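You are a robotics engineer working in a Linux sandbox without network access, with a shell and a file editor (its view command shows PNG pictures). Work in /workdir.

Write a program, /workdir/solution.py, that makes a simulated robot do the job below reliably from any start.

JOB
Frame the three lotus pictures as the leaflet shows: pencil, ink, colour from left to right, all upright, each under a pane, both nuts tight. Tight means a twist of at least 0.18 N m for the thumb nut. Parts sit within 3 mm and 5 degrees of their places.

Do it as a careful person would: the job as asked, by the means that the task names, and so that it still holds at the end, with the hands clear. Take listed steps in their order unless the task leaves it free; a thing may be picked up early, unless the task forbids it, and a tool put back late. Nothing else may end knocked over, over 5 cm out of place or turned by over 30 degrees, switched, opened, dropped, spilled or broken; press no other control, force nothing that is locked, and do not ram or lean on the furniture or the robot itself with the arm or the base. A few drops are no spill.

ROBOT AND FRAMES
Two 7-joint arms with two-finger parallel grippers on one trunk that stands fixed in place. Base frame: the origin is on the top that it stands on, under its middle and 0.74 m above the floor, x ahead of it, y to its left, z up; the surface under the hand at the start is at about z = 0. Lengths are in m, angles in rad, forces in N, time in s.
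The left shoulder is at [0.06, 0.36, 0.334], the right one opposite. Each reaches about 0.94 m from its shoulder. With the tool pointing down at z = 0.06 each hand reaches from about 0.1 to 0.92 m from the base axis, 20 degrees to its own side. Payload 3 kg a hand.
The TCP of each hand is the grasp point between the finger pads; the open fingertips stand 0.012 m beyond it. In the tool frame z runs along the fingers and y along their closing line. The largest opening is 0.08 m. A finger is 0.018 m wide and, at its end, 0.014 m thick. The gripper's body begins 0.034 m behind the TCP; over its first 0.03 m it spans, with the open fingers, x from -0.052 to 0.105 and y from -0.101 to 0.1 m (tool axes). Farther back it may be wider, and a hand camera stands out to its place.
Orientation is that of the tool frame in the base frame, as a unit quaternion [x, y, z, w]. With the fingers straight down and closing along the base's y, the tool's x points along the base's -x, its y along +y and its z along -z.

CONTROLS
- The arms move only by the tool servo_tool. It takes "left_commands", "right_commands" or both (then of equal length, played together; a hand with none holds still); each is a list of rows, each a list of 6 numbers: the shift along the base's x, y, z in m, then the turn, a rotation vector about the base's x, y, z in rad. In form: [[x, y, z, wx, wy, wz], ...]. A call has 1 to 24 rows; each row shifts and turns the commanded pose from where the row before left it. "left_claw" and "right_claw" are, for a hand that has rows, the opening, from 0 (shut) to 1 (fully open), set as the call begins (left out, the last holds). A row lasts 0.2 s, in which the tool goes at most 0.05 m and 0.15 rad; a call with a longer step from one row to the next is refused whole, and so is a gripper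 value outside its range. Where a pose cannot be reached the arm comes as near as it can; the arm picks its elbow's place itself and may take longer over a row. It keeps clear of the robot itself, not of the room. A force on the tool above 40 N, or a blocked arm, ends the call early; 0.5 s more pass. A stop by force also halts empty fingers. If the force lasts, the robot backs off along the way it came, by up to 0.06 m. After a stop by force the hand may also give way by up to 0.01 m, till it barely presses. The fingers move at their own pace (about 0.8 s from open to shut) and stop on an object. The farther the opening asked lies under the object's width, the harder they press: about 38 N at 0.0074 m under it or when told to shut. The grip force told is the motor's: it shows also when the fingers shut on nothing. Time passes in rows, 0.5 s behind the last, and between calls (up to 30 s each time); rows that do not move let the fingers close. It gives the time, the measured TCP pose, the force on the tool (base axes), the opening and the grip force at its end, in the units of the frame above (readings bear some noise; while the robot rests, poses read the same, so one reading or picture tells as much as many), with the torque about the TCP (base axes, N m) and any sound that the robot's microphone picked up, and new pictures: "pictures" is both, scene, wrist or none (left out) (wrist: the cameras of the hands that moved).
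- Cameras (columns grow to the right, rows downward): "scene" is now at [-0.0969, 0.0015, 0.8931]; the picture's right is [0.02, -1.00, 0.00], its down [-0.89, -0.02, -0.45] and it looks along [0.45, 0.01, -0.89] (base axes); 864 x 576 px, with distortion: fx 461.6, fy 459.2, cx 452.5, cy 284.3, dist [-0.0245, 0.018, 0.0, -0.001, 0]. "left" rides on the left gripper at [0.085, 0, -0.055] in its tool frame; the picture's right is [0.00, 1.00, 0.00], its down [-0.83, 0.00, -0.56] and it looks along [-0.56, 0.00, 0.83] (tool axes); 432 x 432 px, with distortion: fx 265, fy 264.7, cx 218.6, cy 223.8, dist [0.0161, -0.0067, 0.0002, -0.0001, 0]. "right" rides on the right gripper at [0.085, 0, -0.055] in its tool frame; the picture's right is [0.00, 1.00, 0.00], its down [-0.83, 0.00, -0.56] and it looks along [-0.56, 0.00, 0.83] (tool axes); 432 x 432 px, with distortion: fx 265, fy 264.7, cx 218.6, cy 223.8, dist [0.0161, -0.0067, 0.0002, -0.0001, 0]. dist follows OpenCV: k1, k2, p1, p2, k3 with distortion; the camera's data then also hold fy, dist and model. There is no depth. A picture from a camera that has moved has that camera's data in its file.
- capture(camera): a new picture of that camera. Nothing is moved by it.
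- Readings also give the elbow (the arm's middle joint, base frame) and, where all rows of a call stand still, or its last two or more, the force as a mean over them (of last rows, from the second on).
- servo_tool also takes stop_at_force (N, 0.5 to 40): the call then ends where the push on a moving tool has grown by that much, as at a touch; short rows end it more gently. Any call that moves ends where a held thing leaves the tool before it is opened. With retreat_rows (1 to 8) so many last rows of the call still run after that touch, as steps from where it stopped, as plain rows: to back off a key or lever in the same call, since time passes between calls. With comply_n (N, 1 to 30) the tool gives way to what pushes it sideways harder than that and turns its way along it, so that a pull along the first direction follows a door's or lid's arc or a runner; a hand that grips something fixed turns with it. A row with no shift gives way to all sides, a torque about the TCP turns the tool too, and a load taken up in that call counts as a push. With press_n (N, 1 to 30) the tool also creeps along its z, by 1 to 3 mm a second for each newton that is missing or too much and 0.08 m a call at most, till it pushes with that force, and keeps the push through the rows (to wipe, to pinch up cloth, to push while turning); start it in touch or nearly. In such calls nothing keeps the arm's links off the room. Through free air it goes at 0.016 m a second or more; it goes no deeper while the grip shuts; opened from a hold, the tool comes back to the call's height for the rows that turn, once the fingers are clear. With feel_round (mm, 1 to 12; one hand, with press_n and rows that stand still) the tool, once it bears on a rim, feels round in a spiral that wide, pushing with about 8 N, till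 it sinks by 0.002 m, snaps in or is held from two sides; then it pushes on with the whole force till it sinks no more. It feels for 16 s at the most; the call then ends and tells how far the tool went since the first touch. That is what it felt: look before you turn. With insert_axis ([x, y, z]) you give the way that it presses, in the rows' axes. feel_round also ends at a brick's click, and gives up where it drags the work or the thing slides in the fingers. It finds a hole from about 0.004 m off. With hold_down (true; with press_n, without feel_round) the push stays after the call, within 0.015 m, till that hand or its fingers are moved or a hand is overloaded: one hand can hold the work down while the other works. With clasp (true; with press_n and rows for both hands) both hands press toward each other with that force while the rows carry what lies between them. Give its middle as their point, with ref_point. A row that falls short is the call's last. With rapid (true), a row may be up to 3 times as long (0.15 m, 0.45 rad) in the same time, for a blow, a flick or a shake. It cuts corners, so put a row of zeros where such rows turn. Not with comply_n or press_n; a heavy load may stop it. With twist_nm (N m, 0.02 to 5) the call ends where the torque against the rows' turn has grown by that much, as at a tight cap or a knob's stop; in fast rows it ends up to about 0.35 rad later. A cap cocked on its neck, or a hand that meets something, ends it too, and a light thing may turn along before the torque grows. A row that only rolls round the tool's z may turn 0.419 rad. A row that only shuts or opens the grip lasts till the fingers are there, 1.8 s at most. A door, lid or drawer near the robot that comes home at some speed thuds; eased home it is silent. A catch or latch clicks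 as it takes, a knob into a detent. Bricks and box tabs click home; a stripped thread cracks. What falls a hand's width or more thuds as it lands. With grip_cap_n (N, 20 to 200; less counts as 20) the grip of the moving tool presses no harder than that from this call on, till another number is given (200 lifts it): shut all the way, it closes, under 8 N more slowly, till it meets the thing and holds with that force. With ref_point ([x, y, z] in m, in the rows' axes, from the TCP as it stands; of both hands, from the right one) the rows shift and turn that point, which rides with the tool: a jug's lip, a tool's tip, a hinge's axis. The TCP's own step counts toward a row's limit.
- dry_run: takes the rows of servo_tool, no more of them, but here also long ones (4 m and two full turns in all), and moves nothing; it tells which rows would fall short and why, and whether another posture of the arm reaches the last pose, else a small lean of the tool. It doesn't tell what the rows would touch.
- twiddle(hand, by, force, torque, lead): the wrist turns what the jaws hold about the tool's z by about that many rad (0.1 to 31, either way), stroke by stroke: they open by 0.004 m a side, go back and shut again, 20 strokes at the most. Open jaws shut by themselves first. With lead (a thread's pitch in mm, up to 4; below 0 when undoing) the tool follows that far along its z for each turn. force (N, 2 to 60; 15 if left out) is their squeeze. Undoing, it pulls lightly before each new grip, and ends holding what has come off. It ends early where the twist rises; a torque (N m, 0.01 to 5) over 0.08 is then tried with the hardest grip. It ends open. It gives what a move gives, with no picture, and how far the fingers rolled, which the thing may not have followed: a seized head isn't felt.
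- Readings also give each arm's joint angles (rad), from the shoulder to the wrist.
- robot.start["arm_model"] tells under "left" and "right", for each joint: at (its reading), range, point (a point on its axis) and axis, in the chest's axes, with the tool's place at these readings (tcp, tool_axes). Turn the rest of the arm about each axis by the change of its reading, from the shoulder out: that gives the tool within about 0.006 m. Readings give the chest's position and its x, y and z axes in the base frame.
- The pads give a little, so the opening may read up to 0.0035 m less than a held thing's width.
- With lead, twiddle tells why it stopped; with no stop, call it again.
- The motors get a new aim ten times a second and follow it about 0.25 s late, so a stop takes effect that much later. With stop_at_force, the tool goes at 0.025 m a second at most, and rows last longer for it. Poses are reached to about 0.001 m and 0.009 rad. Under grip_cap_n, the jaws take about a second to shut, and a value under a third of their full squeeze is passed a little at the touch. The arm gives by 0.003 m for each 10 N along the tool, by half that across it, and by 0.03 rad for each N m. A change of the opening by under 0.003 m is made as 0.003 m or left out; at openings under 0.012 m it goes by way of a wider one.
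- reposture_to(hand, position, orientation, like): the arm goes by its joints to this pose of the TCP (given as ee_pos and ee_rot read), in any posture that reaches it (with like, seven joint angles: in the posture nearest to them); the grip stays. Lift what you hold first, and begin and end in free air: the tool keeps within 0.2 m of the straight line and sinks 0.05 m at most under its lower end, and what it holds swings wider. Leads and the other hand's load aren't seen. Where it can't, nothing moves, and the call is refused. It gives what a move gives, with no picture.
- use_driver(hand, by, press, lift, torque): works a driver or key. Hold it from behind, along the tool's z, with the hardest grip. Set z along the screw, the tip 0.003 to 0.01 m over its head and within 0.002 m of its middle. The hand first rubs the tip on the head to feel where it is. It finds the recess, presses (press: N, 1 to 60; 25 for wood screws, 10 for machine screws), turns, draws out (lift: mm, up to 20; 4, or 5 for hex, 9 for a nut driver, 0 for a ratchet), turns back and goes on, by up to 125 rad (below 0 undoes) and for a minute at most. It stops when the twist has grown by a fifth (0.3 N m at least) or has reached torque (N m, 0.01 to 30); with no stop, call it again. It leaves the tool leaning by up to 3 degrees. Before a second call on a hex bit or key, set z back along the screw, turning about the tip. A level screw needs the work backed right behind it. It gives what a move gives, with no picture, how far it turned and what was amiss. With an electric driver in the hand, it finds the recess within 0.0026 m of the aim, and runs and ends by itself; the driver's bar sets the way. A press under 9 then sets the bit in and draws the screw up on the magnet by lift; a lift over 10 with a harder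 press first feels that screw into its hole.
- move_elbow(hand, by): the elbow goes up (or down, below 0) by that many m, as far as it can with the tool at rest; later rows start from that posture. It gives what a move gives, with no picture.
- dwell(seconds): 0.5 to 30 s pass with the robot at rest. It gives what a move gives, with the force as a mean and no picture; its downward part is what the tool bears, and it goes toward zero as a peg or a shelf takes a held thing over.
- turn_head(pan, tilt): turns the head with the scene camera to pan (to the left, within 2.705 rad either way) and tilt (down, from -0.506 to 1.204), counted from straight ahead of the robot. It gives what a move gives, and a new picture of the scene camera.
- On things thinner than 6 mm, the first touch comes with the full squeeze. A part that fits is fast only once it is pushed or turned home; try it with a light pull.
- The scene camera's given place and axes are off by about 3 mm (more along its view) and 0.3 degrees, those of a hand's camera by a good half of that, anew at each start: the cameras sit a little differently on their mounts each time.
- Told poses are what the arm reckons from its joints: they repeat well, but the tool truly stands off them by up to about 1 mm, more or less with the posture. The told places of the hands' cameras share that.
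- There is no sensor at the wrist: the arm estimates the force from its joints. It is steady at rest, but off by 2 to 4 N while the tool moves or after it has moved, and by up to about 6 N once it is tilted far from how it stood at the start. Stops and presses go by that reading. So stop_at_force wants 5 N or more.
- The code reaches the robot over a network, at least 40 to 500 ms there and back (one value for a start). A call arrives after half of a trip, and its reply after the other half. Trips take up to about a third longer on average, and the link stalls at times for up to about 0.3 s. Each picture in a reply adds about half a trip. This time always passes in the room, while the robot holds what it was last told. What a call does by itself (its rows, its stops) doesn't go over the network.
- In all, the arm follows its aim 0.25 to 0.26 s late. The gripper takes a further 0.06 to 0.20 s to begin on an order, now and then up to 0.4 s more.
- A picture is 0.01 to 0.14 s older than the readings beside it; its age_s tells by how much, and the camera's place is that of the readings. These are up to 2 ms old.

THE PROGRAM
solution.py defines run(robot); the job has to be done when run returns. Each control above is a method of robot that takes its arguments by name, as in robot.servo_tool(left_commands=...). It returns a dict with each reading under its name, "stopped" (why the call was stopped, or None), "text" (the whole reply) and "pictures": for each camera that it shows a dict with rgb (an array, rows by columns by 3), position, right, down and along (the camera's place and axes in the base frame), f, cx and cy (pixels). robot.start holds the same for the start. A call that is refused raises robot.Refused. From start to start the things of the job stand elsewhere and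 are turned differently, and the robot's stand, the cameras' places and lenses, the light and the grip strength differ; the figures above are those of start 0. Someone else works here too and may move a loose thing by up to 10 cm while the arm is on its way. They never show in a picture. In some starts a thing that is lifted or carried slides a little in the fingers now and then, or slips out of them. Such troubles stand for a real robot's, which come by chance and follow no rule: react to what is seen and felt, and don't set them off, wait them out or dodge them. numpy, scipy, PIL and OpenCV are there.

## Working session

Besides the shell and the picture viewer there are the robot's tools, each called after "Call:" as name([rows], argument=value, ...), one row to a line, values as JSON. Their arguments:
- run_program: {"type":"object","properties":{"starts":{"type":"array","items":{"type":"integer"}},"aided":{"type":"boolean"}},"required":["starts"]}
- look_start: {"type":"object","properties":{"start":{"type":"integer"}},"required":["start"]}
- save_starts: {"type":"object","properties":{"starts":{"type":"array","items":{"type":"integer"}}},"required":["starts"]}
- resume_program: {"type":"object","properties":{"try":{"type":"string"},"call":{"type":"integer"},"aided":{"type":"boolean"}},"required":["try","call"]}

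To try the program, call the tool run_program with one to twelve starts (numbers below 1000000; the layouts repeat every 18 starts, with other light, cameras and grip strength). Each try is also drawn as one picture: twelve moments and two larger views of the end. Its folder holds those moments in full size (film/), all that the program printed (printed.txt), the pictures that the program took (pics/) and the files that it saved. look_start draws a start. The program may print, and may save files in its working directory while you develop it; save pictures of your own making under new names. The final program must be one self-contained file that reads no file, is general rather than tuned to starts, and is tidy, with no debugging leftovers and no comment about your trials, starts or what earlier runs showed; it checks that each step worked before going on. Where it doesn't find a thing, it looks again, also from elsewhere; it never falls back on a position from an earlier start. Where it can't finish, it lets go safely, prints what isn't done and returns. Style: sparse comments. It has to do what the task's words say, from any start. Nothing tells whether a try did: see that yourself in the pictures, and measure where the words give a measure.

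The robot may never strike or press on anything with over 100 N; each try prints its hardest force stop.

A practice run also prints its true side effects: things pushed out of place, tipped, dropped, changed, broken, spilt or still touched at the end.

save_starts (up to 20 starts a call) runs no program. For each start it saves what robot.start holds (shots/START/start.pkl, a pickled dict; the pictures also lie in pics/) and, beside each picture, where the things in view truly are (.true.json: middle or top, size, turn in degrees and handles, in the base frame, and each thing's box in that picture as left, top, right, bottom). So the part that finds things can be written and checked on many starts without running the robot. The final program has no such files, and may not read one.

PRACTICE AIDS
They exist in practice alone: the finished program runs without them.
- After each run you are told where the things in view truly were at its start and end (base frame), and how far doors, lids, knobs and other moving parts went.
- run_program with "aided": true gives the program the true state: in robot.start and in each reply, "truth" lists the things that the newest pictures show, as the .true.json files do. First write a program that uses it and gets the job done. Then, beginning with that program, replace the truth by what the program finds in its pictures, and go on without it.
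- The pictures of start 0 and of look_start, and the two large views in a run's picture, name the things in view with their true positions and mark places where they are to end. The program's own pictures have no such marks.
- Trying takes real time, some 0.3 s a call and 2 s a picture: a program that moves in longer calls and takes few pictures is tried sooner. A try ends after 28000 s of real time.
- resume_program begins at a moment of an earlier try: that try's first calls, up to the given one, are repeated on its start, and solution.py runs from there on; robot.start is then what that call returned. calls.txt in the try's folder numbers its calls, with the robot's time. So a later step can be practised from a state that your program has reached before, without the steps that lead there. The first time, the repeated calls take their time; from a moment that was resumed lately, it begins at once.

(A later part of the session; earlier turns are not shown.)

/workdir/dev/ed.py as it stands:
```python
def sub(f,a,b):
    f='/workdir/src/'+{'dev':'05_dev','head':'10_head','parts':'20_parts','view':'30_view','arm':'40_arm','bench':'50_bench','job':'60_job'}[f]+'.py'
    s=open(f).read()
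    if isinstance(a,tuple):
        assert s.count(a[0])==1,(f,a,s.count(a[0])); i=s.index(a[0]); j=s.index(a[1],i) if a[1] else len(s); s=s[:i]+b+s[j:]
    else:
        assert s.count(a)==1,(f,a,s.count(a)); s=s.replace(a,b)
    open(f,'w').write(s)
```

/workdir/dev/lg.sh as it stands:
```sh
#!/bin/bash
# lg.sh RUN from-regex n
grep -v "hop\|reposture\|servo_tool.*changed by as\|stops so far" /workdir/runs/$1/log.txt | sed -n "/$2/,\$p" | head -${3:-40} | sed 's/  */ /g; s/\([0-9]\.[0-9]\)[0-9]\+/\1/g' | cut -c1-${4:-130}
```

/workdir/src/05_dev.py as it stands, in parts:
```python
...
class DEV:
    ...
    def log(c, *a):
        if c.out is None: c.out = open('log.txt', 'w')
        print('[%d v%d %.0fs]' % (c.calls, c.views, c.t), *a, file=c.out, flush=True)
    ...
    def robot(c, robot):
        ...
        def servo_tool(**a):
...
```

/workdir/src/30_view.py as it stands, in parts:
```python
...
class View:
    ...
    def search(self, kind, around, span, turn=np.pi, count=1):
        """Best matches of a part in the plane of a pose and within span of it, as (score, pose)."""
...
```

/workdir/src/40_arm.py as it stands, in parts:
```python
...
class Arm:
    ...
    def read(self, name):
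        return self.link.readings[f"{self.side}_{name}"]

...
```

```bash
cd /workdir && sed -n 186,216p runs/033_start29/log.txt | sed 's/  */ /g' | cut -c1-260; cat dev/lib.py; sed -n 350,358p runs/033_start29/calls.txt | cut -c1-300
```

```text
[331 v44 597s] frame again [ 0.35 -0.02 0.31 -0.93 -0.75 2.22] 0.98 63
[334 v44 602s] hop [-0.18 -0.88 0.64 1.99 0.07 1.22] 0.89
[336 v44 606s] hop [-0.18 -0.08 -0.56 1.99 0.07 1.22] 0.19
[337 v44 607s] servo_tool right [243.4 -97. 62.6] F [-0.3, 0.3, 1.3] [-0.09 0.09 0.13] w 0.0252 stopped in row 4 (right hand): the force on the tool changed by as much as was asked; the commanded pose now lies on the row's line, as far along as t
[341 v44 613s] seated nut [-0.62 -0.12 1.36 -1.93 -2.07 -1.22]
[345 v44 620s] reposture_to right [272.9 -97.6 157.2] F [-1.0, 1.0, -0.5] [ 0.86 -0.09 -0.12 2.66 0.39 0.98 0.46] w 0.0302 
[347 v45 622s] sight right nut [242.9 -97.32 56.74 10.01 -35.05 54.35] moved [ -0.03 -0.42 -0.62 12.9 -32.7 0.09] 1.00
[347 v45 622s] off nut 0.707665314767153 [0.39 0.39 0.39 0.39]
[349 v45 625s] reposture_to left [256.6 168.4 142.3] F [1.3, 0.2, 0.4] [ 0.51 -0.21 0.11 2.84 0.4 0.95 0.37] w 0.0801 
[352 v45 633s] servo_tool left [266.6 154.7 60.7] F [2.5, 1.6, 0.2] [-0.11 -0.01 0.11] w 0.0 stopped in row 10 (left hand): the force on the tool passed its limit at 505 N (the readings are from after the stop); the commanded pose is now the m
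[356 v45 639s] STEADY left [ 9.02 -13.31 2.76]
[358 v46 641s] best nut [246.08 -99.06 52.42 283.2 8.07 54.19] 0.31
[358 v46 641s] SETBACK the nut is not where it was
[364 v46 650s] reposture_to left [419.9 380.5 360.7] F [-0.8, 0.2, 0.0] [-0.05 -0.61 -0. 2.58 0. 1.17 -0.06] w 0.0039 
[364 v46 650s] ['stops so far: 1, the hardest at 505 N']
[367 v46 656s] reposture_to right [ 419.8 -379.8 360.1] F [0.0, 0.5, 0.1] [-0.05 -0.61 -0. 2.58 -0. 1.17 -0.06] w 0.0795 
[367 v46 656s] ['stops so far: 1, the hardest at 505 N']
[369 v47 658s] scene board 0.63 (320 52 2)
[369 v47 658s] scene front 0.75 (254 52 8)
[369 v47 658s] found nut 0.87 (373 410 2)
[369 v47 658s] found nut 0.78 (282 -81 2)
[371 v47 663s] reposture_to right [311.9 -81.8 120. ] F [0.9, -0.1, -0.1] [0.31 0.12 0.4 2.54 0.35 0.91 0.44] w 0.0795 
[371 v47 663s] ['stops so far: 1, the hardest at 505 N']
[373 v48 665s] sight right nut [268.01 -80.81 56.65 -2.78 -24.87 46.42] moved [-14.17 1.09 35.65 -2.2 -24.92 0. ] 1.00
[373 v48 665s] off nut 0.7912089209677897 [0.2 0.2 0.2 0.2]
[375 v48 669s] reposture_to left [257.7 184.4 142.7] F [2.0, 0.3, 0.4] [ 0.41 -0.24 0.16 2.88 0.44 0.95 0.36] w 0.0798 
[375 v48 669s] ['stops so far: 1, the hardest at 505 N']
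[378 v48 679s] servo_tool left [258.7 184.6 52.6] F [1.0, 1.7, 1.8] [0.11 0. 0.13] w 0.0 stopped in row 11 (left hand): the force on the tool changed by as much as was asked; the commanded pose now lies on the row's line, as far along as t
[379 v48 680s] STEADY left [ 0.25 -0.22 0.03]
[381 v49 683s] best nut [267.84 -80.58 56.29 -2.14 -12.54 46.38] 0.82
[381 v49 683s] sight right nut [267.84 -80.58 56.29 -2.14 -12.54 46.38] moved [ -0.16 0.23 -0.36 -1.84 -12.59 0. ] 0.82
import glob, json, pickle, time
exec('\n\n'.join(open(f).read() for f in sorted(glob.glob('/workdir/src/[0-9]*.py'))))
np.set_printoptions(precision=2, suppress=True, linewidth=200)
NAMES = {'frame back': BACK, 'frame front': FRONT, 'pencil picture': PICTURE, 'ink picture': PICTURE, 'colour picture': PICTURE, 'acrylic pane': PANE, 'thumb nut': NUT, 'framing board': BOARD}
def draw(v,k,f,r=45,sc=5,edges=None,img=None):
    c=v.project(f.T[:3,3]).round().astype(int)
    im=cv2.copyMakeBorder((v.rgb if img is None else img).clip(0,255).astype(np.uint8),*[r+300]*4,0)[c[1]+300:c[1]+300+2*r,c[0]+300:c[0]+300+2*r]
    im=cv2.resize(im,None,fx=sc,fy=sc,interpolation=cv2.INTER_CUBIC)
    for P,col in ((v.project(apply(f.T,(k.edges if edges is None else edges)[:,:3])),(255,0,0)),(f.marks[1],(0,255,255))):
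        for p in P: cv2.circle(im,tuple(((p-c+r+.5)*sc-.5).round().astype(int)),1,col,-1)
    return im[::-1,::-1,::-1]
def load(run,i):
    d=pickle.load(open(glob.glob(f'/workdir/runs/{run}')[0]+f'/v{i:03d}.pkl','rb'))
    v=View(dict(d['lens'],rgb=cv2.imdecode(d['png'],1))); v.T=d['T']; v.tool=d['tool']
    v.free=np.unpackbits(d['free']).reshape(v.free.shape); return v
def full(v,*fits,sc=2,img=None):
    im=cv2.resize((v.rgb if img is None else img).clip(0,255).astype(np.uint8),None,fx=sc,fy=sc,interpolation=cv2.INTER_CUBIC)
    for k,f in fits:
        for P,col in ((v.project(apply(f.T,k.edges[:,:3])),(255,0,0)),(f.marks[1],(0,255,255))):
            for p in P: cv2.circle(im,tuple(((p+.5)*sc-.5).round().astype(int)),1,col,-1)
    return im[::-1,::-1,::-1]
def sheet(ims,cols,name='a'):
    ims=list(ims)+[0*ims[0]]*(-len(ims)%cols)
    cv2.imwrite(f'/workdir/pics/{name}.png',np.vstack([np.hstack(ims[i:i+cols]) for i in range(0,len(ims),cols)]))
DEV.log=lambda *a:print(*a)
350 627.7 s servo_tool
351 629.8 s servo_tool
352 632.6 s servo_tool
353 634.3 s servo_tool
354 635.8 s servo_tool
355 637.4 s servo_tool
356 638.9 s servo_tool
357 641.3 s servo_tool
358 641.7 s capture
```

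```bash
cd /workdir && dev/lg.sh 033_start35 "BRING front" 24 170; grep "found" runs/033_start35/log.txt | head -20
```

```text
[410 v48 628s] BRING front left
[412 v49 630s] sight left front [409.8 24.6 25.2 0.3 -0.0 -8.4 ] moved [-0.0 0.0 -0.0 0.3 -0.0 0.6] 1.0
[414 v49 636s] at grip [-0.0 0.2 -0.6] [ 7.2 40. 6.4 300. 0. ] 0.0 0.0
[415 v49 637s] shut 325 43.2
[418 v50 640s] hold [-0.1 0.7 0.0 0. 1.8 0.2] 1.0 93
[418 v50 640s] frame again [-0. -1.0 -0.1 0.0 0.0 0.1] 0.9 32
[431 v50 661s] seated front [-0.2 0.1 2.7 -0.2 -0.2 -2.7 ]
[434 v51 666s] hold [ 0.1 -0.0 -1.8 1.6 -0.5 5.3] 1.0 97
[434 v51 666s] frame again [-0.1 -0.0 0.0 0.0 -0.0 0.5] 0.8 31
[447 v51 687s] seated front [-0.0 -0.1 0.5 -0.8 -0.7 0.5 ]
[453 v52 694s] sight left front [244.8 27.3 37.3 0.0 -0.0 -7.4] moved [-0.3 0.1 -0.2 0.9 0.7 0.9] 0.9
[453 v52 694s] off front 0.5 [0.3 0.4 0.4 0.4]
[460 v53 702s] sight right nut [ 332.0 -281.7 20.9 -0.0 -0.0 -9.2] moved [ 1.7 -6.1 -0.0 -0.0 -0.0 0.0] 0.9
[460 v53 702s] tight nut
[460 v53 702s] BRING nut None
[460 v53 702s] ASIDE nut
[464 v54 706s] sight right nut [ 332.2 -281.6 20.9 0. -0.0 -9.3] moved [ 0.2 0.0 0.0 0.0 0.0 -0.1] 0.9
[466 v55 708s] sight right nut [ 332.7 -281.7 21. -0.0 -0.0 -9.6] moved [ 0.4 -0.1 0.0 -0.0 0.0 -0.2] 1.0
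[468 v55 715s] at grip [-0.1 -0.1 -0.5] [ 0.0 -0.0 3.6 284.3 -779.3] 0.0 0.0
[469 v55 716s] shut 252 26.6
[478 v56 733s] sight right nut [409.6 29.9 20.9 0.0 -0.0 -9.5] moved [-0.7 0.3 -0.0 0.0 -0. 0.0] 0.9
[478 v56 733s] BRING nut right
[480 v57 737s] sight right nut [410.3 30.3 20.9 0.0 -0.0 -9.5] moved [ 0.7 0.4 0.0 0. 0.0 -0. ] 0.9
[482 v57 743s] at grip [ 0.0 -0.2 -0.5] [ -0. -0. 1.6 -0. 1047.2] 0.0 0.0
[9 v1 10s]   found pencil 0.97 (375 241 0)
[9 v1 10s]   found ink 0.97 (248 346 0)
[9 v1 10s]   found colour 0.96 (247 242 0)
[9 v1 10s]   found pencil 0.71 (241 -181 179)
[9 v1 10s]   found nut 0.88 (329 -272 0)
[9 v1 10s]   found nut 0.87 (315 408 0)
[9 v1 10s]   found pane 0.91 (241 -181 0)
[9 v1 10s]   found pane 0.90 (241 -285 0)
[9 v1 10s]   found pane 0.89 (369 -182 0)
```

```bash
cd /workdir && ls -t dev | head -30; ls runs | tail -40 | tr '\n' ' '; ls runs/033_start29 | grep -v "^v0" ; ls runs/033_start29/film; cat runs/033_start29/*.txt | grep -v "servo_tool\|capture\|reposture\|^\[" | head -20
```

```text
nuts.sh
e1.py
t3.py
t2.py
t1.py
x_zone.py
t5.py
ev.sh
t4.py
lg.sh
x_spoil.py
ed.py
x_elbow.py
x_nut.py
show.py
lib.py
t_nut.py
t_fit.py
t_scene.py
ba.py
vis0.py
kin.py
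geo.py
mont.py
base.py
016_start6 017_start2 018_start2 019_start0 019_start1 019_start3 019_start4 019_start5 019_start6 020_start0 020_start1 020_start3 020_start5 021_start0 021_start7 021_start8 021_start9 022_start10 022_start11 022_start12 022_start13 023_start14 023_start15 024_start14 025_start14 026_start14 027_start14 028_start14 029_start14 030_start14 031_start14 032_start14 033_start19 033_start21 033_start23 033_start24 033_start29 033_start32 033_start34 033_start35 calls.txt
film
film.png
log.txt
pics
printed.txt
solution.py
00_0s.png
01_32s.png
02_85s.png
03_124s.png
04_172s.png
05_273s.png
06_378s.png
07_579s.png
08_659s.png
09_869s.png
10_1082s.png
11_1207s.png
384 758.5 s twiddle
386 822.5 s twiddle
388 869.0 s twiddle
470 1082.4 s twiddle
472 1145.4 s twiddle
474 1183.4 s twiddle
Setback: the nut is not where it was
The pictures are framed.
```

```bash
cd /workdir && cat dev/e1.py | head -60; tail -30 runs/032_start14/solution.py; grep -n "^\[3[3-5][0-9] " runs/033_start29/log.txt | head -5 | cut -c1-200; grep -n "sight.* front\|frame again" runs/033_start29/log.txt | sed 's/  */ /g' | tail -8 | cut -c1-200
```

```text
from ed import sub
sub('arm', ('''        return all(self.slack(raised(T, dz))''', '''
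    def heading'''), '''        return all(min(self.slack(T), self.slack(raised(T, 0.04)) + 0.008) >= 0
                   and apart(T, other) > 0.17 and self.sign * T[1, 3] > -0.3 for T in poses)
''')
sub('view', "    def locate(self, kind, T, span=0.02):", "    def locate(self, kind, T, span=0.02, surely_there=False):")
sub('view', "if fit.support > best.support and self.plausible(kind, fit.T):", "if fit.support > best.support and (surely_there or self.plausible(kind, fit.T)):")
sub('bench', ('''        spotted = part.kind is PANE''', '''        if part.kind is PICTURE:
            part.name'''), '''        if part.kind is PANE and self.back.covers(part.T, 0.05) and self.spot_pane(part):
            return
        try:
            view, _ = self.sight(self.engage(arm), part, arm.eye_on(pose(part.T[:3, 3]), CLOSE_LOOK), 0.035)
        except Missing:
            self.mistaken.append(part)
            raise
''')
sub('bench', "        for other in (*self.loose, self.frame):\n", "        for other in {*self.loose, self.frame, self.front}:\n")
sub('bench', '''  # DEV
        return True
''', '''  # DEV
        if not self.back.covers(pane.T):
            arm.travel(arm.eye_on(pose(pane.T[:3, 3]), CLOSE_LOOK))
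            pane.T = (arm.look().locate(PANE, pane.T, 0.014, surely_there=True) or pane).T
            DEV.log("  refined", six(inv(self.back.T) @ pane.T) * 1e3)  # DEV
        return True
''')
sub('bench', "LOOKOUTS = ", "CLOSE_LOOK = 0.19\nLOOKOUTS = ")
sub('bench', ('    def find(self, kind, needed', "        def known"), '''    def find(self, kind, needed, near, name=""):
        """The loose part of this kind that is nearest to a place on the frame; looks round while some are missing."""
''')
sub('bench', "apart(part.T, self.frame.T @ flat(LANE)))", "apart(part.T, self.frame.T @ near))")
sub('job', "self.bench.find(PICTURE, 1, name)", "self.bench.find(PICTURE, 1, flat(LANE), name)")
sub('job', "bench.find(PANE, len(POCKET_Y) - len(bench.panes))", "bench.find(PANE, len(POCKET_Y) - len(bench.panes), flat(LANE))")
sub('job', '''        sheet.T = draw @ level(sheet.T, edge[2, 3] - TIP[2])
''', '''        self.bench.survey()
''')
sub('job', "if fit.support < 0.55:", "if fit.support < 0.65:")
sub('job', ('    def tighten(self, nut):', '    def steps_left'), '''    def steady(self, arm):
        """Rests the fingertips on the arm's own end of the front, which keeps it from turning and lifting."""
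        spot = self.bench.front.T @ hand_at(0.03, arm.sign * STUD_Y)
        if arm.reaches(spot):
            arm.travel(raised(spot, 0.09), opening=0)
            arm.go(raised(spot, 0.008), step=0.015)
            arm.bear_down(raised(spot, -0.005))
            DEV.log("STEADY", arm.side, between(spot, arm.tool)[:3] * 1e3)  # DEV

    def tighten(self, nut, y):
        """Runs a nut down its stud; tells whether the twist rose to a tight one."""
        nut.T = level(nut.T)
        arm, grip, _ = self.plan(nut, nut.T, fitting=True)
        if not arm:
            raise Missing("the stud is out of reach")
        self.bench.engage(arm)
        if not self.bench.nuts and arm.sign * y > 0:
            self.steady(next(other for other in self.arms if other is not arm))
        self.reach_for(arm, nut, replace(grip, force=200))
        lowest = self.bench.frame_top + NUT.thick
        for by, torque in ((18, TWIST), (18, TWIST), (10, TWIST), (3, LEAST_TWIST)):
            stopped = self.link("twiddle", hand=arm.side, by=by, torque=torque, lead=THREAD_PITCH_MM)["stopped"]
            arm.aim = arm.tool
def run(robot):
    robot.dwell(seconds=0.5)
    r = robot.twiddle(hand='right', by=6.2, torque=0.28, lead=1.0); print(r['time_s'], r['right_width'])
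185:[331 v44 597s]   hold [ 0.01  0.38  0.7   0.   -0.    0.  ] 1.00 34
186:[331 v44 597s]   frame again [ 0.35 -0.02  0.31 -0.93 -0.75  2.22] 0.98 63
187:[334 v44 602s]    hop [-0.18 -0.88  0.64  1.99  0.07  1.22] 0.89
188:[336 v44 606s]    hop [-0.18 -0.08 -0.56  1.99  0.07  1.22] 0.19
189:[337 v44 607s]     servo_tool right [243.4 -97.   62.6] F [-0.3, 0.3, 1.3] [-0.09  0.09  0.13] w 0.0252 stopped in row 4 (right hand): the force on the tool changed by as much as was asked; the co
160:[285 v39 514s] sight left front [400.95 41.01 25.13 0.32 0.19 45.1 ] moved [-0.07 0.28 0.02 0.28 0.03 -0.07] 1.00
164:[291 v40 525s] frame again [ 0.79 -1.05 0.04 0. -0.13 1.51] 0.96 44
176:[316 v41 568s] sight left front [236.15 35.07 37.39 0.12 0.08 53.32] moved [-0.23 0.13 -0.35 -0.61 3. 4.17] 1.00
186:[331 v44 597s] frame again [ 0.35 -0.02 0.31 -0.93 -0.75 2.22] 0.98 63
228:[396 v50 882s] sight left front [250.15 48.75 37.37 0.43 0.1 143.45] moved [ 0.49 -1.37 -0.04 0.72 0.09 -2.01] 0.99
261:[439 v57 968s] frame again [ 0.34 -0.28 0.51 1.66 0.4 -0.13] 1.00 88
266:[450 v58 984s] frame again [ 1.37 0.29 -0.09 -0.2 -0.03 -4.34] 1.00 90
288:[482 v61 1196s] sight left front [251.67 46.39 37.51 0.09 0.07 135.08] moved [ 0.31 -2.22 0.36 -0.14 0.02 -1.93] 1.00
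```

View /workdir/runs/033_start29/film/08_659s.png

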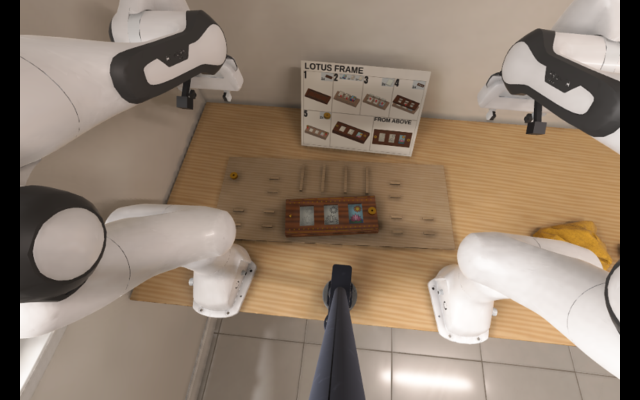

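```bash
cd /workdir && cp solution.py dev/solution_dev_033.py && cat > solution.py <<'EOF'
import numpy as np
def show(robot, tag):
    r = robot.capture(camera='scene')
    print(tag, [(t.get('name'), t.get('middle'), t.get('turn')) if isinstance(t, dict) else t for t in r['truth'] if 'frame' in str(t) or 'nut' in str(t)] if tag else r['truth'])
def run(robot):
    print(robot.start['left_ee_pos'], robot.start['left_width'], robot.start['left_grip_force'], robot.start['time_s'])
    r = robot.servo_tool(left_commands=[[0, 0, -0.013 / 14, 0, 0, 0]] * 14, stop_at_force=6.5)
    print(r['left_ee_pos'], r['time_s'], r['stopped'])
    r = robot.capture(camera='scene')
    for t in r['truth']: print(str(t)[:260])
    robot.capture(camera='left'); robot.capture(camera='right')
EOF
```

```text
(no output)
```

Call:
resume_program(try="033_start29", call=351, aided=true)

```text
start 29: the program ran to its end; ended at 635 s after 4 calls; force stops 0; side effects: frame front is still touched; picture: runs/034_start29/film.png
truly, at the start (base frame, m): frame back middle [0.236, 0.033, 0.029], turned -87.0 degrees; pencil picture middle [0.356, 0.254, 0.017], turned -87.0 degrees; acrylic pane middle [0.376, -0.176, 0.017], turned -87.0 degrees; ink picture middle [0.222, 0.353, 0.017], turned -87.0 degrees; acrylic pane middle [0.25, -0.286, 0.017], turned -87.0 degrees; colour picture middle [0.227, 0.248, 0.017], turned -87.0 degrees; acrylic pane middle [0.246, -0.181, 0.017], turned -87.0 degrees; frame front middle [0.401, 0.041, 0.02], turned -87.0 degrees; thumb nut middle [0.376, 0.406, 0.015], turned 28.0 degrees; thumb nut middle [0.356, -0.261, 0.015], turned -88.0 degrees; framing leaflet middle [0.629, -0.017, 0.133], turned -92.0 degrees; framing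 board middle [0.321, 0.037, 0.008], turned -87.0 degrees
truly, at the end (base frame, m): frame back middle [0.237, 0.035, 0.029], turned -87.0 degrees; pencil picture middle [0.234, 0.115, 0.022], turned -87.0 degrees; acrylic pane middle [0.233, 0.114, 0.026], turned -87.0 degrees; ink picture middle [0.238, 0.035, 0.022], turned -87.0 degrees; acrylic pane middle [0.241, -0.045, 0.026], turned -87.0 degrees; colour picture middle [0.241, -0.045, 0.022], turned -87.0 degrees; acrylic pane middle [0.237, 0.035, 0.026], turned -87.0 degrees; frame front middle [0.237, 0.035, 0.032], turned -87.0 degrees; thumb nut middle [0.376, 0.406, 0.015], turned 28.0 degrees; thumb nut middle [0.243, -0.097, 0.05], turned -88.0 degrees; framing board middle [0.321, 0.037, 0.008], turned -87.0 degrees; framing leaflet middle [0.629, -0.017, 0.133], turned -92.0 degrees
[0.2572, 0.1683, 0.0602] 0.0 29.7 629.8
[0.2572, 0.1686, 0.0526] 633.1 stopped in row 12 (left hand): the force on the tool changed by as much as was asked; the commanded pose now lies on the row's line, as far along as the tool got
{'name': 'frame back', 'centre': [0.237, 0.035, 0.029], 'size': [0.3, 0.125, 0.041], 'yaw': -87.0, 'tilt': 0, 'foot_top_z': [0.008, 0.049]}
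{'name': 'pencil picture', 'centre': [0.234, 0.115, 0.022], 'size': [0.055, 0.08, 0.004], 'yaw': -87.0, 'tilt': 0, 'foot_top_z': [0.02, 0.024]}
{'name': 'acrylic pane', 'centre': [0.233, 0.114, 0.026], 'size': [0.055, 0.08, 0.003], 'yaw': -87.0, 'tilt': 0, 'foot_top_z': [0.024, 0.027]}
{'name': 'ink picture', 'centre': [0.238, 0.035, 0.022], 'size': [0.055, 0.08, 0.004], 'yaw': -87.0, 'tilt': 0, 'foot_top_z': [0.02, 0.024]}
{'name': 'acrylic pane', 'centre': [0.241, -0.045, 0.026], 'size': [0.055, 0.08, 0.003], 'yaw': -87.0, 'tilt': 0, 'foot_top_z': [0.024, 0.027]}
{'name': 'colour picture', 'centre': [0.241, -0.045, 0.022], 'size': [0.055, 0.08, 0.004], 'yaw': -87.0, 'tilt': 0, 'foot_top_z': [0.02, 0.024]}
{'name': 'acrylic pane', 'centre': [0.237, 0.035, 0.026], 'size': [0.055, 0.08, 0.003], 'yaw': -87.0, 'tilt': 0, 'foot_top_z': [0.024, 0.027]}
{'name': 'frame front', 'centre': [0.237, 0.035, 0.032], 'size': [0.3, 0.125, 0.01], 'yaw': -87.0, 'tilt': 0, 'foot_top_z': [0.027, 0.037]}
{'name': 'thumb nut', 'centre': [0.376, 0.406, 0.015], 'size': [0.026, 0.026, 0.013], 'yaw': 28.0, 'tilt': 0, 'foot_top_z': [0.008, 0.021]}
{'name': 'thumb nut', 'centre': [0.243, -0.097, 0.05], 'size': [0.026, 0.026, 0.013], 'yaw': -88.0, 'tilt': 0, 'foot_top_z': [0.043, 0.056]}
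{'name': 'framing board', 'centre': [0.321, 0.037, 0.008], 'size': [0.8, 0.32, 0.015], 'yaw': -87.0, 'tilt': 0, 'foot_top_z': [0.0, 0.015]}
{'name': 'framing leaflet', 'centre': [0.629, -0.017, 0.133], 'size': [0.42, 0.193, 0.265], 'yaw': -92.0, 'tilt': 0, 'foot_top_z': [0.0, 0.265]}
```

```bash
cd /workdir && grep -h "limit" runs/0[12]*/log.txt runs/033*/log.txt | sed 's/  */ /g' | cut -c1-215; grep -l "limit" runs/*/log.txt; cat > solution.py <<'EOF'
import numpy as np
def run(robot):
    rng = np.random.default_rng(1)
    p0 = np.array([0.2572, 0.1684, 0.0523 + 0.0015])
    at = np.array(robot.start['left_ee_pos'])
    for i in range(30):
        rows = []
        for k in range(4):
            p = p0 + np.r_[rng.uniform(-0.001, 0.001, 2), 0]
            rows.append([*(p - at), 0, 0, 0]); rows.append([0] * 6)
            rows += [[0, 0, -0.00093, 0, 0, 0]] * 3 + [[0, 0, 0.00279, 0, 0, 0]]
            at = p
        r = robot.servo_tool(left_commands=np.array(rows, float).tolist())
        print(i, r['left_ee_pos'], r['left_ft_force'], r['time_s'], (r['stopped'] or '')[:90]) if r['stopped'] or i % 10 == 0 else 0
        if r['stopped']: at = np.array(r['left_ee_pos'])
    r = robot.capture(camera='scene')
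EOF
```

```text
[249 v58 422s] servo_tool left [425.6 19.7 50.5] F [-5.3, 4.7, 10.9] T [0.17, 0.05, 0.06] w 0.0587 stopped in row 8 (left hand): the force on the tool passed its limit at 42 N (the readings are from after the stop);
[249 v58 422s] SETBACK the left hand did not arrive (stopped in row 8 (left hand): the force on the tool passed its limit at 42 N (the readings are from after the stop); the commanded pose is now the measured one)
[360 v56 539s] servo_tool right [255.9 116.9 40.7] F [1.8, -0.2, 2.1] [0.01 0.08 0.07] w 0.054 stopped in row 3 (right hand): the force on the tool passed its limit at 40 N (the readings are from after the stop); th
[370 v57 556s] servo_tool right [255.3 116.6 40.8] F [1.5, -0.5, 0.9] [ 0.13 0.16 -0.01] w 0.0541 stopped in row 3 (right hand): the force on the tool passed its limit at 40 N (the readings are from after the stop);
[518 v73 789s] servo_tool right [253.9 116.3 41. ] F [-1.3, 0.5, 1.8] [-0.04 -0.2 0.04] w 0.054 stopped in row 4 (right hand): the force on the tool passed its limit at 40 N (the readings are from after the stop); t
[948 v120 1474s] servo_tool right [249.7 114.4 40.7] F [-0.6, 1.2, 0.8] [-0.05 0.06 0.17] w 0.054 stopped in row 4 (right hand): the force on the tool passed its limit at 40 N (the readings are from after the stop);
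[1026 v128 1597s] servo_tool right [248.9 115.2 41.3] F [0.5, 0.1, 0.8] [-0.1 0.15 0.03] w 0.054 stopped in row 3 (right hand): the force on the tool passed its limit at 40 N (the readings are from after the stop); 
[1128 v138 1756s] servo_tool right [247.4 114.7 40.9] F [0.5, 0.3, 1.1] [-0.02 0.03 0.14] w 0.054 stopped in row 4 (right hand): the force on the tool passed its limit at 40 N (the readings are from after the stop);
[1357 v163 2125s] servo_tool right [245.5 115.7 40.4] F [3.0, 0.9, 1.3] [-0.08 0.28 0.16] w 0.054 stopped in row 4 (right hand): the force on the tool passed its limit at 40 N (the readings are from after the stop);
[71 v17 110s] servo_tool left [259.8 116.8 35.1] F [0.4, 1.8, 1.8] [-0.07 -0.05 0.06] w 0.054 stopped in row 7 (left hand): the force on the tool passed its limit at 56 N (the readings are from after the stop); the 
[591 v78 898s] servo_tool left [263.9 86.2 68.4] F [0.8, -1.9, -2.0] [0.26 0.22 0.24] w 0.0323 stopped in row 5 (left hand): the force on the tool passed its limit at 44 N (the readings are from after the stop); the
[591 v78 898s] SETBACK the left hand did not arrive (stopped in row 5 (left hand): the force on the tool passed its limit at 44 N (the readings are from after the stop); the commanded pose is now the measured one)
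[90 v19 173s] servo_tool left [253.9 116.6 35.3] F [-0.9, -0.5, -0.9] [-0.09 0.07 -0.1 ] w 0.0541 stopped in row 1 (left hand): the force on the tool passed its limit at 40 N (the readings are from after the stop); 
[90 v19 173s] SETBACK the left hand did not arrive (stopped in row 1 (left hand): the force on the tool passed its limit at 40 N (the readings are from after the stop); the commanded pose is now the measured one)
[195 v28 377s] servo_tool left [228.4 -44.9 39.1] F [1.7, 0.0, 0.4] [-0.04 -0.14 -0.1 ] w 0.0279 stopped in row 1 (left hand): the force on the tool passed its limit at 40 N (the readings are from after the stop); t
[195 v28 377s] SETBACK the left hand did not arrive (stopped in row 1 (left hand): the force on the tool passed its limit at 40 N (the readings are from after the stop); the commanded pose is now the measured one)
[164 v25 264s] servo_tool left [189.2 -49.2 40.1] F [-0.5, -0.5, 0.0] [ 0.14 -0.08 -0.16] w 0.025 stopped in row 6 (left hand): the force on the tool passed its limit at 40 N (the readings are from after the stop); 
[164 v25 264s] SETBACK the left hand did not arrive (stopped in row 6 (left hand): the force on the tool passed its limit at 40 N (the readings are from after the stop); the commanded pose is now the measured one)
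[881 v114 1504s] servo_tool left [155.4 -63.9 69.2] F [-1.3, 1.0, 2.4] [-0.04 -0.1 -0.19] w 0.0238 stopped in row 4 (left hand): the force on the tool passed its limit at 41 N (the readings are from after the stop);
[881 v114 1504s] SETBACK the left hand did not arrive (stopped in row 4 (left hand): the force on the tool passed its limit at 41 N (the readings are from after the stop); the commanded pose is now the measured one)
[352 v45 633s] servo_tool left [266.6 154.7 60.7] F [2.5, 1.6, 0.2] [-0.11 -0.01 0.11] w 0.0 stopped in row 10 (left hand): the force on the tool passed its limit at 505 N (the readings are from after the stop); the
runs/012_start6/log.txt
runs/015_start2/log.txt
runs/016_start2/log.txt
runs/020_start1/log.txt
runs/020_start3/log.txt
runs/020_start5/log.txt
runs/022_start11/log.txt
runs/023_start14/log.txt
runs/033_start29/log.txt
```

Call:
resume_program(try="033_start29", call=351, aided=true)

```text
start 29: the program ran to its end; ended at 802 s after 31 calls; force stops 0; side effects: none; picture: runs/035_start29/film.png
truly, at the start (base frame, m): frame back middle [0.236, 0.033, 0.029], turned -87.0 degrees; pencil picture middle [0.356, 0.254, 0.017], turned -87.0 degrees; acrylic pane middle [0.376, -0.176, 0.017], turned -87.0 degrees; ink picture middle [0.222, 0.353, 0.017], turned -87.0 degrees; acrylic pane middle [0.25, -0.286, 0.017], turned -87.0 degrees; colour picture middle [0.227, 0.248, 0.017], turned -87.0 degrees; acrylic pane middle [0.246, -0.181, 0.017], turned -87.0 degrees; frame front middle [0.401, 0.041, 0.02], turned -87.0 degrees; thumb nut middle [0.376, 0.406, 0.015], turned 28.0 degrees; thumb nut middle [0.356, -0.261, 0.015], turned -88.0 degrees; framing leaflet middle [0.629, -0.017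, 0.133], turned -92.0 degrees; framing board middle [0.321, 0.037, 0.008], turned -87.0 degrees
truly, at the end (base frame, m): frame back middle [0.237, 0.035, 0.029], turned -87.0 degrees; pencil picture middle [0.234, 0.115, 0.022], turned -87.0 degrees; acrylic pane middle [0.233, 0.114, 0.026], turned -87.0 degrees; ink picture middle [0.238, 0.035, 0.022], turned -87.0 degrees; acrylic pane middle [0.241, -0.045, 0.026], turned -87.0 degrees; colour picture middle [0.241, -0.045, 0.022], turned -87.0 degrees; acrylic pane middle [0.237, 0.035, 0.026], turned -87.0 degrees; frame front middle [0.237, 0.035, 0.032], turned -87.0 degrees; thumb nut middle [0.376, 0.406, 0.015], turned 28.0 degrees; thumb nut middle [0.243, -0.097, 0.05], turned -88.0 degrees; framing board middle [0.321, 0.037, 0.008], turned -87.0 degrees; framing leaflet middle [0.629, -0.017, 0.133], turned -92.0 degrees
0 [0.2576, 0.1688, 0.0545] [1.9, 0.6, 0.7] 635.5 
10 [0.2578, 0.1678, 0.0581] [0.8, 0.7, -0.3] 692.5 
20 [0.2568, 0.1689, 0.0621] [1.6, 1.5, 0.1] 749.4
```

```bash
cd /workdir && cat > solution.py <<'EOF'
import numpy as np
def run(robot):
    rng = np.random.default_rng(1)
    p0 = np.array([0.2572, 0.1684, 0.0526 + 0.0014])
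    at = np.array(robot.start['left_ee_pos'])
    for i in range(40):
        rows = []
        for k in range(4):
            p = p0 + np.r_[rng.uniform(-0.0007, 0.0007, 2), 0]
            rows.append([*(p - at), 0, 0, 0]); rows.append([0] * 6)
            rows += [[0, 0, -0.0008, 0, 0, 0]] * 4
            at = p - [0, 0, 0.0032]
        r = robot.servo_tool(left_commands=np.array(rows, float).tolist())
        print(i, r['left_ee_pos'], r['left_ft_force'], r['time_s'], (r['stopped'] or '')[:90]) if r['stopped'] or i % 5 == 0 else 0
        r = robot.servo_tool(left_commands=[[0, 0, 0.006, 0, 0, 0]])
        at = np.array(r['left_ee_pos'])
    r = robot.capture(camera='left')
EOF
```

```text
(no output)
```

Call:
resume_program(try="033_start29", call=351)

```text
start 29: the program ran to its end; ended at 901 s after 81 calls; force stops 0; side effects: none; picture: runs/036_start29/film.png
truly, at the start (base frame, m): frame back middle [0.236, 0.033, 0.029], turned -87.0 degrees; pencil picture middle [0.356, 0.254, 0.017], turned -87.0 degrees; acrylic pane middle [0.376, -0.176, 0.017], turned -87.0 degrees; ink picture middle [0.222, 0.353, 0.017], turned -87.0 degrees; acrylic pane middle [0.25, -0.286, 0.017], turned -87.0 degrees; colour picture middle [0.227, 0.248, 0.017], turned -87.0 degrees; acrylic pane middle [0.246, -0.181, 0.017], turned -87.0 degrees; frame front middle [0.401, 0.041, 0.02], turned -87.0 degrees; thumb nut middle [0.376, 0.406, 0.015], turned 28.0 degrees; thumb nut middle [0.356, -0.261, 0.015], turned -88.0 degrees; framing leaflet middle [0.629, -0.017, 0.133], turned -92.0 degrees; framing board middle [0.321, 0.037, 0.008], turned -87.0 degrees
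truly, at the end (base frame, m): frame back middle [0.224, 0.039, 0.029], turned -93.0 degrees; pencil picture middle [0.227, 0.119, 0.022], turned -93.0 degrees; acrylic pane middle [0.227, 0.12, 0.026], turned -93.0 degrees; ink picture middle [0.224, 0.04, 0.022], turned -93.0 degrees; acrylic pane middle [0.22, -0.04, 0.026], turned -93.0 degrees; colour picture middle [0.22, -0.04, 0.022], turned -93.0 degrees; acrylic pane middle [0.223, 0.04, 0.026], turned -93.0 degrees; frame front middle [0.224, 0.04, 0.032], turned -93.0 degrees; thumb nut middle [0.376, 0.406, 0.015], turned 28.0 degrees; thumb nut middle [0.218, -0.093, 0.05], turned -93.0 degrees; framing board middle [0.321, 0.037, 0.008], turned -87.0 degrees; framing leaflet middle [0.629, -0.017, 0.133], turned -92.0 degrees
0 [0.257, 0.1686, 0.0523] [1.1, 0.6, 3.8] 635.5 
5 [0.2572, 0.1691, 0.0524] [0.3, 0.2, 3.3] 669.4 
10 [0.2574, 0.1678, 0.0526] [1.1, 1.0, 4.1] 703.2 
15 [0.2569, 0.1678, 0.0524] [1.0, 1.6, 4.3] 737.2 
20 [0.2568, 0.169, 0.0526] [1.0, 2.7, 3.6] 771.0 
25 [0.2578, 0.1681, 0.0525] [-1.8, 1.8, 7.0] 804.8 
30 [0.2562, 0.1684, 0.0524] [-0.4, -0.2, 8.3] 838.5 
35 [0.2581, 0.169, 0.0525] [3.5, 1.8, 3.8] 872.6
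```

```bash
cd /workdir && cat > solution.py <<'EOF'
import numpy as np
def tr(r): return [(t['centre'], t['yaw'], t['tilt']) for t in r.get('truth', []) if t['name'] in ('frame front',) or 'nut' in t['name'] and t['centre'][2] > 0.03]
def run(robot):
    rng = np.random.default_rng(1)
    p0 = np.array([0.2572, 0.1684, 0.0526 + 0.0014])
    at = np.array(robot.start['left_ee_pos']); last = None
    for i in range(40):
        rows = []
        for k in range(4):
            p = p0 + np.r_[rng.uniform(-0.0007, 0.0007, 2), 0]
            rows.append([*(p - at), 0, 0, 0]); rows.append([0] * 6)
            rows += [[0, 0, -0.0008, 0, 0, 0]] * 4
            at = p - [0, 0, 0.0032]
        r = robot.servo_tool(left_commands=np.array(rows, float).tolist())
        if r['stopped']: print(i, r['stopped'][:90])
        r = robot.servo_tool(left_commands=[[0, 0, 0.006, 0, 0, 0]], pictures='scene')
        if tr(r) != last: last = tr(r); print(i, last)
        at = np.array(r['left_ee_pos'])
EOF
```

```text
(no output)
```

Call:
resume_program(try="033_start29", call=351, aided=true)

```text
start 29: the program ran to its end; ended at 909 s after 80 calls; force stops 0; side effects: none; picture: runs/037_start29/film.png
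truly, at the start (base frame, m): frame back middle [0.236, 0.033, 0.029], turned -87.0 degrees; pencil picture middle [0.356, 0.254, 0.017], turned -87.0 degrees; acrylic pane middle [0.376, -0.176, 0.017], turned -87.0 degrees; ink picture middle [0.222, 0.353, 0.017], turned -87.0 degrees; acrylic pane middle [0.25, -0.286, 0.017], turned -87.0 degrees; colour picture middle [0.227, 0.248, 0.017], turned -87.0 degrees; acrylic pane middle [0.246, -0.181, 0.017], turned -87.0 degrees; frame front middle [0.401, 0.041, 0.02], turned -87.0 degrees; thumb nut middle [0.376, 0.406, 0.015], turned 28.0 degrees; thumb nut middle [0.356, -0.261, 0.015], turned -88.0 degrees; framing leaflet middle [0.629, -0.017, 0.133], turned -92.0 degrees; framing board middle [0.321, 0.037, 0.008], turned -87.0 degrees
truly, at the end (base frame, m): frame back middle [0.224, 0.039, 0.029], turned -93.0 degrees; pencil picture middle [0.227, 0.119, 0.022], turned -93.0 degrees; acrylic pane middle [0.227, 0.12, 0.026], turned -93.0 degrees; ink picture middle [0.223, 0.039, 0.022], turned -93.0 degrees; acrylic pane middle [0.22, -0.04, 0.026], turned -93.0 degrees; colour picture middle [0.22, -0.04, 0.022], turned -93.0 degrees; acrylic pane middle [0.223, 0.04, 0.026], turned -93.0 degrees; frame front middle [0.224, 0.039, 0.032], turned -93.0 degrees; thumb nut middle [0.376, 0.406, 0.015], turned 28.0 degrees; thumb nut middle [0.218, -0.093, 0.05], turned -93.0 degrees; framing board middle [0.321, 0.037, 0.008], turned -87.0 degrees; framing leaflet middle [0.629, -0.017, 0.133], turned -92.0 degrees
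0 [([0.223, 0.039, 0.032], -93.0, 0), ([0.218, -0.093, 0.05], -93.0, 0)]
25 [([0.224, 0.039, 0.032], -93.0, 0), ([0.218, -0.093, 0.05], -93.0, 0)]
```

```bash
cd /workdir && cat > dev/whips.py <<'EOF'
import glob,re,numpy as np
for f in sorted(glob.glob('/workdir/runs/*/log.txt')):
    L=open(f).read().splitlines(); out=[]; tw=False; n=0
    for l in L:
        if ' twiddle ' in l and 'F [' in l: tw=True; n+=1
        elif tw and ('sight' in l or 'SETBACK' in l):
            tw=False
            m=re.search(r'sight \w+ (\w+).*moved \[(.*?)\]',l)
            out.append(m.group(1)[0]+str(np.round(np.array(m.group(2).split(),float)[[0,1,2]]).astype(int)).replace('  ',' ') if m else 'SETB')
        elif out and 'frame again' in l:
            m=re.search(r'\[(.*?)\]',l.split('again')[1]); v=np.array(m.group(1).split(),float); out.append('(%d %d y%d)'%(v[0],v[1],v[5]))
        elif out and 'SETBACK' in l: out.append('S:'+l.split('SETBACK')[1][:22])
    if out: print(f.split('/')[3],' '.join(out)[:170])
EOF
python dev/whips.py; for r in 024 025 026 027 028 029 030 031; do echo "-- $r"; cat runs/${r}_start14/solution.py | head -12 | cut -c1-150; head -c 300 runs/${r}_start14/printed.txt; done | head -90
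```

```text
009_start2 f[0 4 0] f[ 2 -3 0]
017_start2 SETB n[-1 0 1]
018_start2 n[-1 4 -5] (0 0 y0) n[ 3 -3 -5]
019_start4 n[-2 -3 -4] (0 0 y-1) n[ 3 -1 -4]
019_start6 n[ 1 -3 -4] (0 0 y0) n[-2 4 -5]
020_start3 n[-5 -4 -5] S: the right hand did no S: the right hand did no (-2 1 y-15) n[ 4 -2 -5]
021_start0 n[-5 -9 -6] (0 0 y-2) n[ 3 -1 -4]
021_start7 n[ 3 -2 -6] S: the nut is not where  S: something is in the w (2 -2 y16) n[-3 5 -3]
021_start8 n[-6 -5 -6] (0 0 y0) n[ 3 -3 -6]
021_start9 n[ 0 4 -4] (-1 0 y-1) n[-2 4 -5]
022_start10 n[-3 5 -5] (0 0 y-2) n[ 2 -2 -4] S: the nut is not tight  n[0 0 3] S: the nut is not tight  n[0 0 3]
022_start12 n[-6 -4 -6] (0 0 y0) n[ 2 -1 -5]
022_start13 n[-2 3 -5] (-1 0 y-3) n[ 1 3 -4]
023_start14 n[ 1 -2 -3] (-2 0 y3) S: the frame is not wher (-6 1 y-3) S: the left hand did not S: the frame is not wher S: the frame is not wher S: the nut is not where  S: the frame
023_start15 n[ 2 -1 -5] (1 0 y0) n[-7 -4 -6]
033_start19 f[-1 -2 0] (0 0 y0) f[-1 -2 0]
033_start21 f[ 0 -1 0] (0 0 y0) f[ 0 -2 0]
033_start23 f[ 0 -1 0] (0 0 y1) f[ 0 -1 0]
033_start24 f[0 0 0] S: the nut is not where  (-7 0 y-26) f[3 4 0]
033_start29 f[ 0 -1 0] (0 0 y0) (1 0 y-4) f[ 0 -2 0]
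033_start32 f[ 0 -1 0] (0 0 y0) f[1 0 0]
033_start34 f[-1 -1 0] (0 0 y0) f[1 0 0]
033_start35 f[1 2 0] (0 0 y0) f[-1 -2 0]
-- 024
import numpy as np
def show(r):
    print(round(r['time_s']), r['right_ee_pos'], r['right_ee_rot'], r['right_width'], r['right_joint angles'], r['right_ft_force'], r.get('stopped'))
def truth(robot):
    r = robot.capture(camera='scene')
    for t in r['truth']:
        if 'frame' in str(t.get('name', t)): print('   ', {k: v for k, v in t.items() if k not in ('box',)})
def run(robot):
    show(robot.start); truth(robot)
    for i in range(4):
        r = robot.twiddle(hand='right', by=2.6, torque=0.28, lead=1.0); show(r); truth(robot)
1262 [0.255, 0.1907, 0.0561] [0.516, 0.857, -0.007, 0.001] 0.0395 [1.587, 0.597, -0.344, 2.053, 0.368, 0.564, 2.066] [1.3, -0.6, -0.2] None
    {'name': 'frame back', 'centre': [0.252, 0.059, 0.029], 'size': [0.3, 0.125, 0.041], 'yaw': -92.0, 'tilt': 0, 'foot_top_z': [0.008, 0.049]}
    {'name': 'fr-- 025
import numpy as np
def show(r):
    print(round(r['time_s']), r['right_ee_pos'], r['right_ee_rot'], r['right_width'], r['right_joint angles'], r['right_ft_force'], [l for l in r['tex
def truth(robot):
    r = robot.capture(camera='scene')
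    for t in r['truth']:
        if 'frame' in t['name'] or 'nut' in t['name']: print('   ', [v for k, v in t.items() if k not in ('box','size')])
def run(robot):
    r = robot.twiddle(hand='right', by=18, torque=0.28, lead=1.0); show(r); truth(robot)
1309 [0.2566, 0.1898, 0.0543] [0.169, 0.986, -0.007, -0.003] 0.0378 [1.372, 0.571, -0.138, 2.061, 0.155, 0.534, 1.459] [1.3, -0.3, -1.4] ['fingers rolled: 8.831', 'strokes: 5', 'stopped: the twist at the wrist rose to the torque asked for']
    ['frame back', [0.235, 0.06, 0.029], -99.0, 0, [0.008, -- 026
import numpy as np
def show(r):
    print(round(r['time_s']), r['right_ee_pos'], r['right_ee_rot'], r['right_width'], r['right_joint angles'], r['right_ft_force'], [l for l in r['tex
def truth(robot):
    r = robot.capture(camera='scene')
    for t in r['truth']:
        if 'frame' in t['name'] or 'nut' in t['name']: print('   ', [v for k, v in t.items() if k not in ('box','size')])
def run(robot):
    r = robot.twiddle(hand='right', by=7.86, torque=0.28, lead=1.0); show(r); truth(robot)
1300 [0.2564, 0.19, 0.0539] [-0.236, 0.972, -0.006, -0.005] 0.0378 [1.164, 0.567, 0.061, 2.061, -0.065, 0.531, 0.796] [1.2, -1.6, -1.9] ['fingers rolled: 7.854', 'strokes: 4']
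    ['frame back', [0.235, 0.06, 0.029], -99.0, 0, [0.008, 0.049]]
    ['frame front', [0.231, 0.06, 0.044], -101.0, 5, [0.0-- 027
import numpy as np
def show(r):
    print(round(r['time_s']), r['right_ee_pos'], r['right_ee_rot'], r['right_width'], r['right_joint angles'], r['right_ft_force'], [l for l in r['tex
def truth(robot):
    r = robot.capture(camera='scene')
    for t in r['truth']:
        if 'frame' in t['name'] or 'nut' in t['name']: print('   ', [v for k, v in t.items() if k not in ('box','size')])
def run(robot):
    r = robot.twiddle(hand='right', by=5.2, torque=0.28, lead=1.0); show(r); truth(robot)
1289 [0.2556, 0.1903, 0.0552] [0.003, 1.0, -0.008, -0.003] 0.0378 [1.258, 0.564, -0.028, 2.063, 0.031, 0.531, 1.211] [1.6, -0.7, -1.6] ['fingers rolled: 5.201', 'strokes: 3']
    ['frame back', [0.252, 0.058, 0.029], -92.0, 0, [0.008, 0.049]]
    ['frame front', [0.252, 0.058, 0.032], -91.0, 0, [0.0-- 028
import numpy as np
def show(r):
    print(round(r['time_s']), r['right_ee_pos'], r['right_ee_rot'], r['right_width'], r['right_joint angles'], r['right_ft_force'], [l for l in r['tex
def truth(robot):
    r = robot.capture(camera='scene')
    for t in r['truth']:
        if 'frame' in t['name'] or 'nut' in t['name']: print('   ', [v for k, v in t.items() if k not in ('box','size')])
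def run(robot):
    r = robot.twiddle(hand='right', by=5.45, torque=0.28, lead=1.0); show(r); truth(robot)
1290 [0.2565, 0.1898, 0.0555] [0.128, 0.992, -0.007, -0.002] 0.0378 [1.293, 0.564, -0.063, 2.065, 0.072, 0.531, 1.433] [2.1, -0.9, -0.8] ['fingers rolled: 5.445', 'strokes: 3']
    ['frame back', [0.235, 0.06, 0.029], -99.0, 0, [0.008, 0.049]]
    ['frame front', [0.231, 0.06, 0.044], -101.0, 5, [0.-- 029
import numpy as np, time
def truth(robot):
    r = robot.capture(camera='scene'); d = {}
    for t in r['truth']:
        d.setdefault(t['name'], []).append(t)
    return d
def run(robot):
    rng = np.random.default_rng(1); out = open('log.txt', 'w'); last = None; total = 16.7; t0 = time.time()
    for i in range(130):
        by = 15.7 if total < 18 else -15.7
        r = robot.twiddle(hand='right', by=by, torque=0.28, **({'lead': 1.0} if by > 0 else {}))
        rolled = float([l for l in r['text'].split('\n') if l.startswith('fingers rolled')][0].split(':')[1]); total += abs(rolled) * np.sign(by)
EVENT 27 16.700000000000003 [ 0.257  0.028  0.034 -0.088] [ 0.254  0.03   0.032 -0.091] None
-- 030
def run(robot):
    r = robot.twiddle(hand='right', by=5.45, torque=0.28, lead=1.0, force=14); print(r['time_s'], r['right_grip_force'])
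1289.5 0.1
-- 031
def run(robot):
    r = robot.twiddle(hand='right', by=6.2, torque=0.28, lead=1.0, force=5); print(r['time_s'], r['right_width'])
1289.2 0.0378
```

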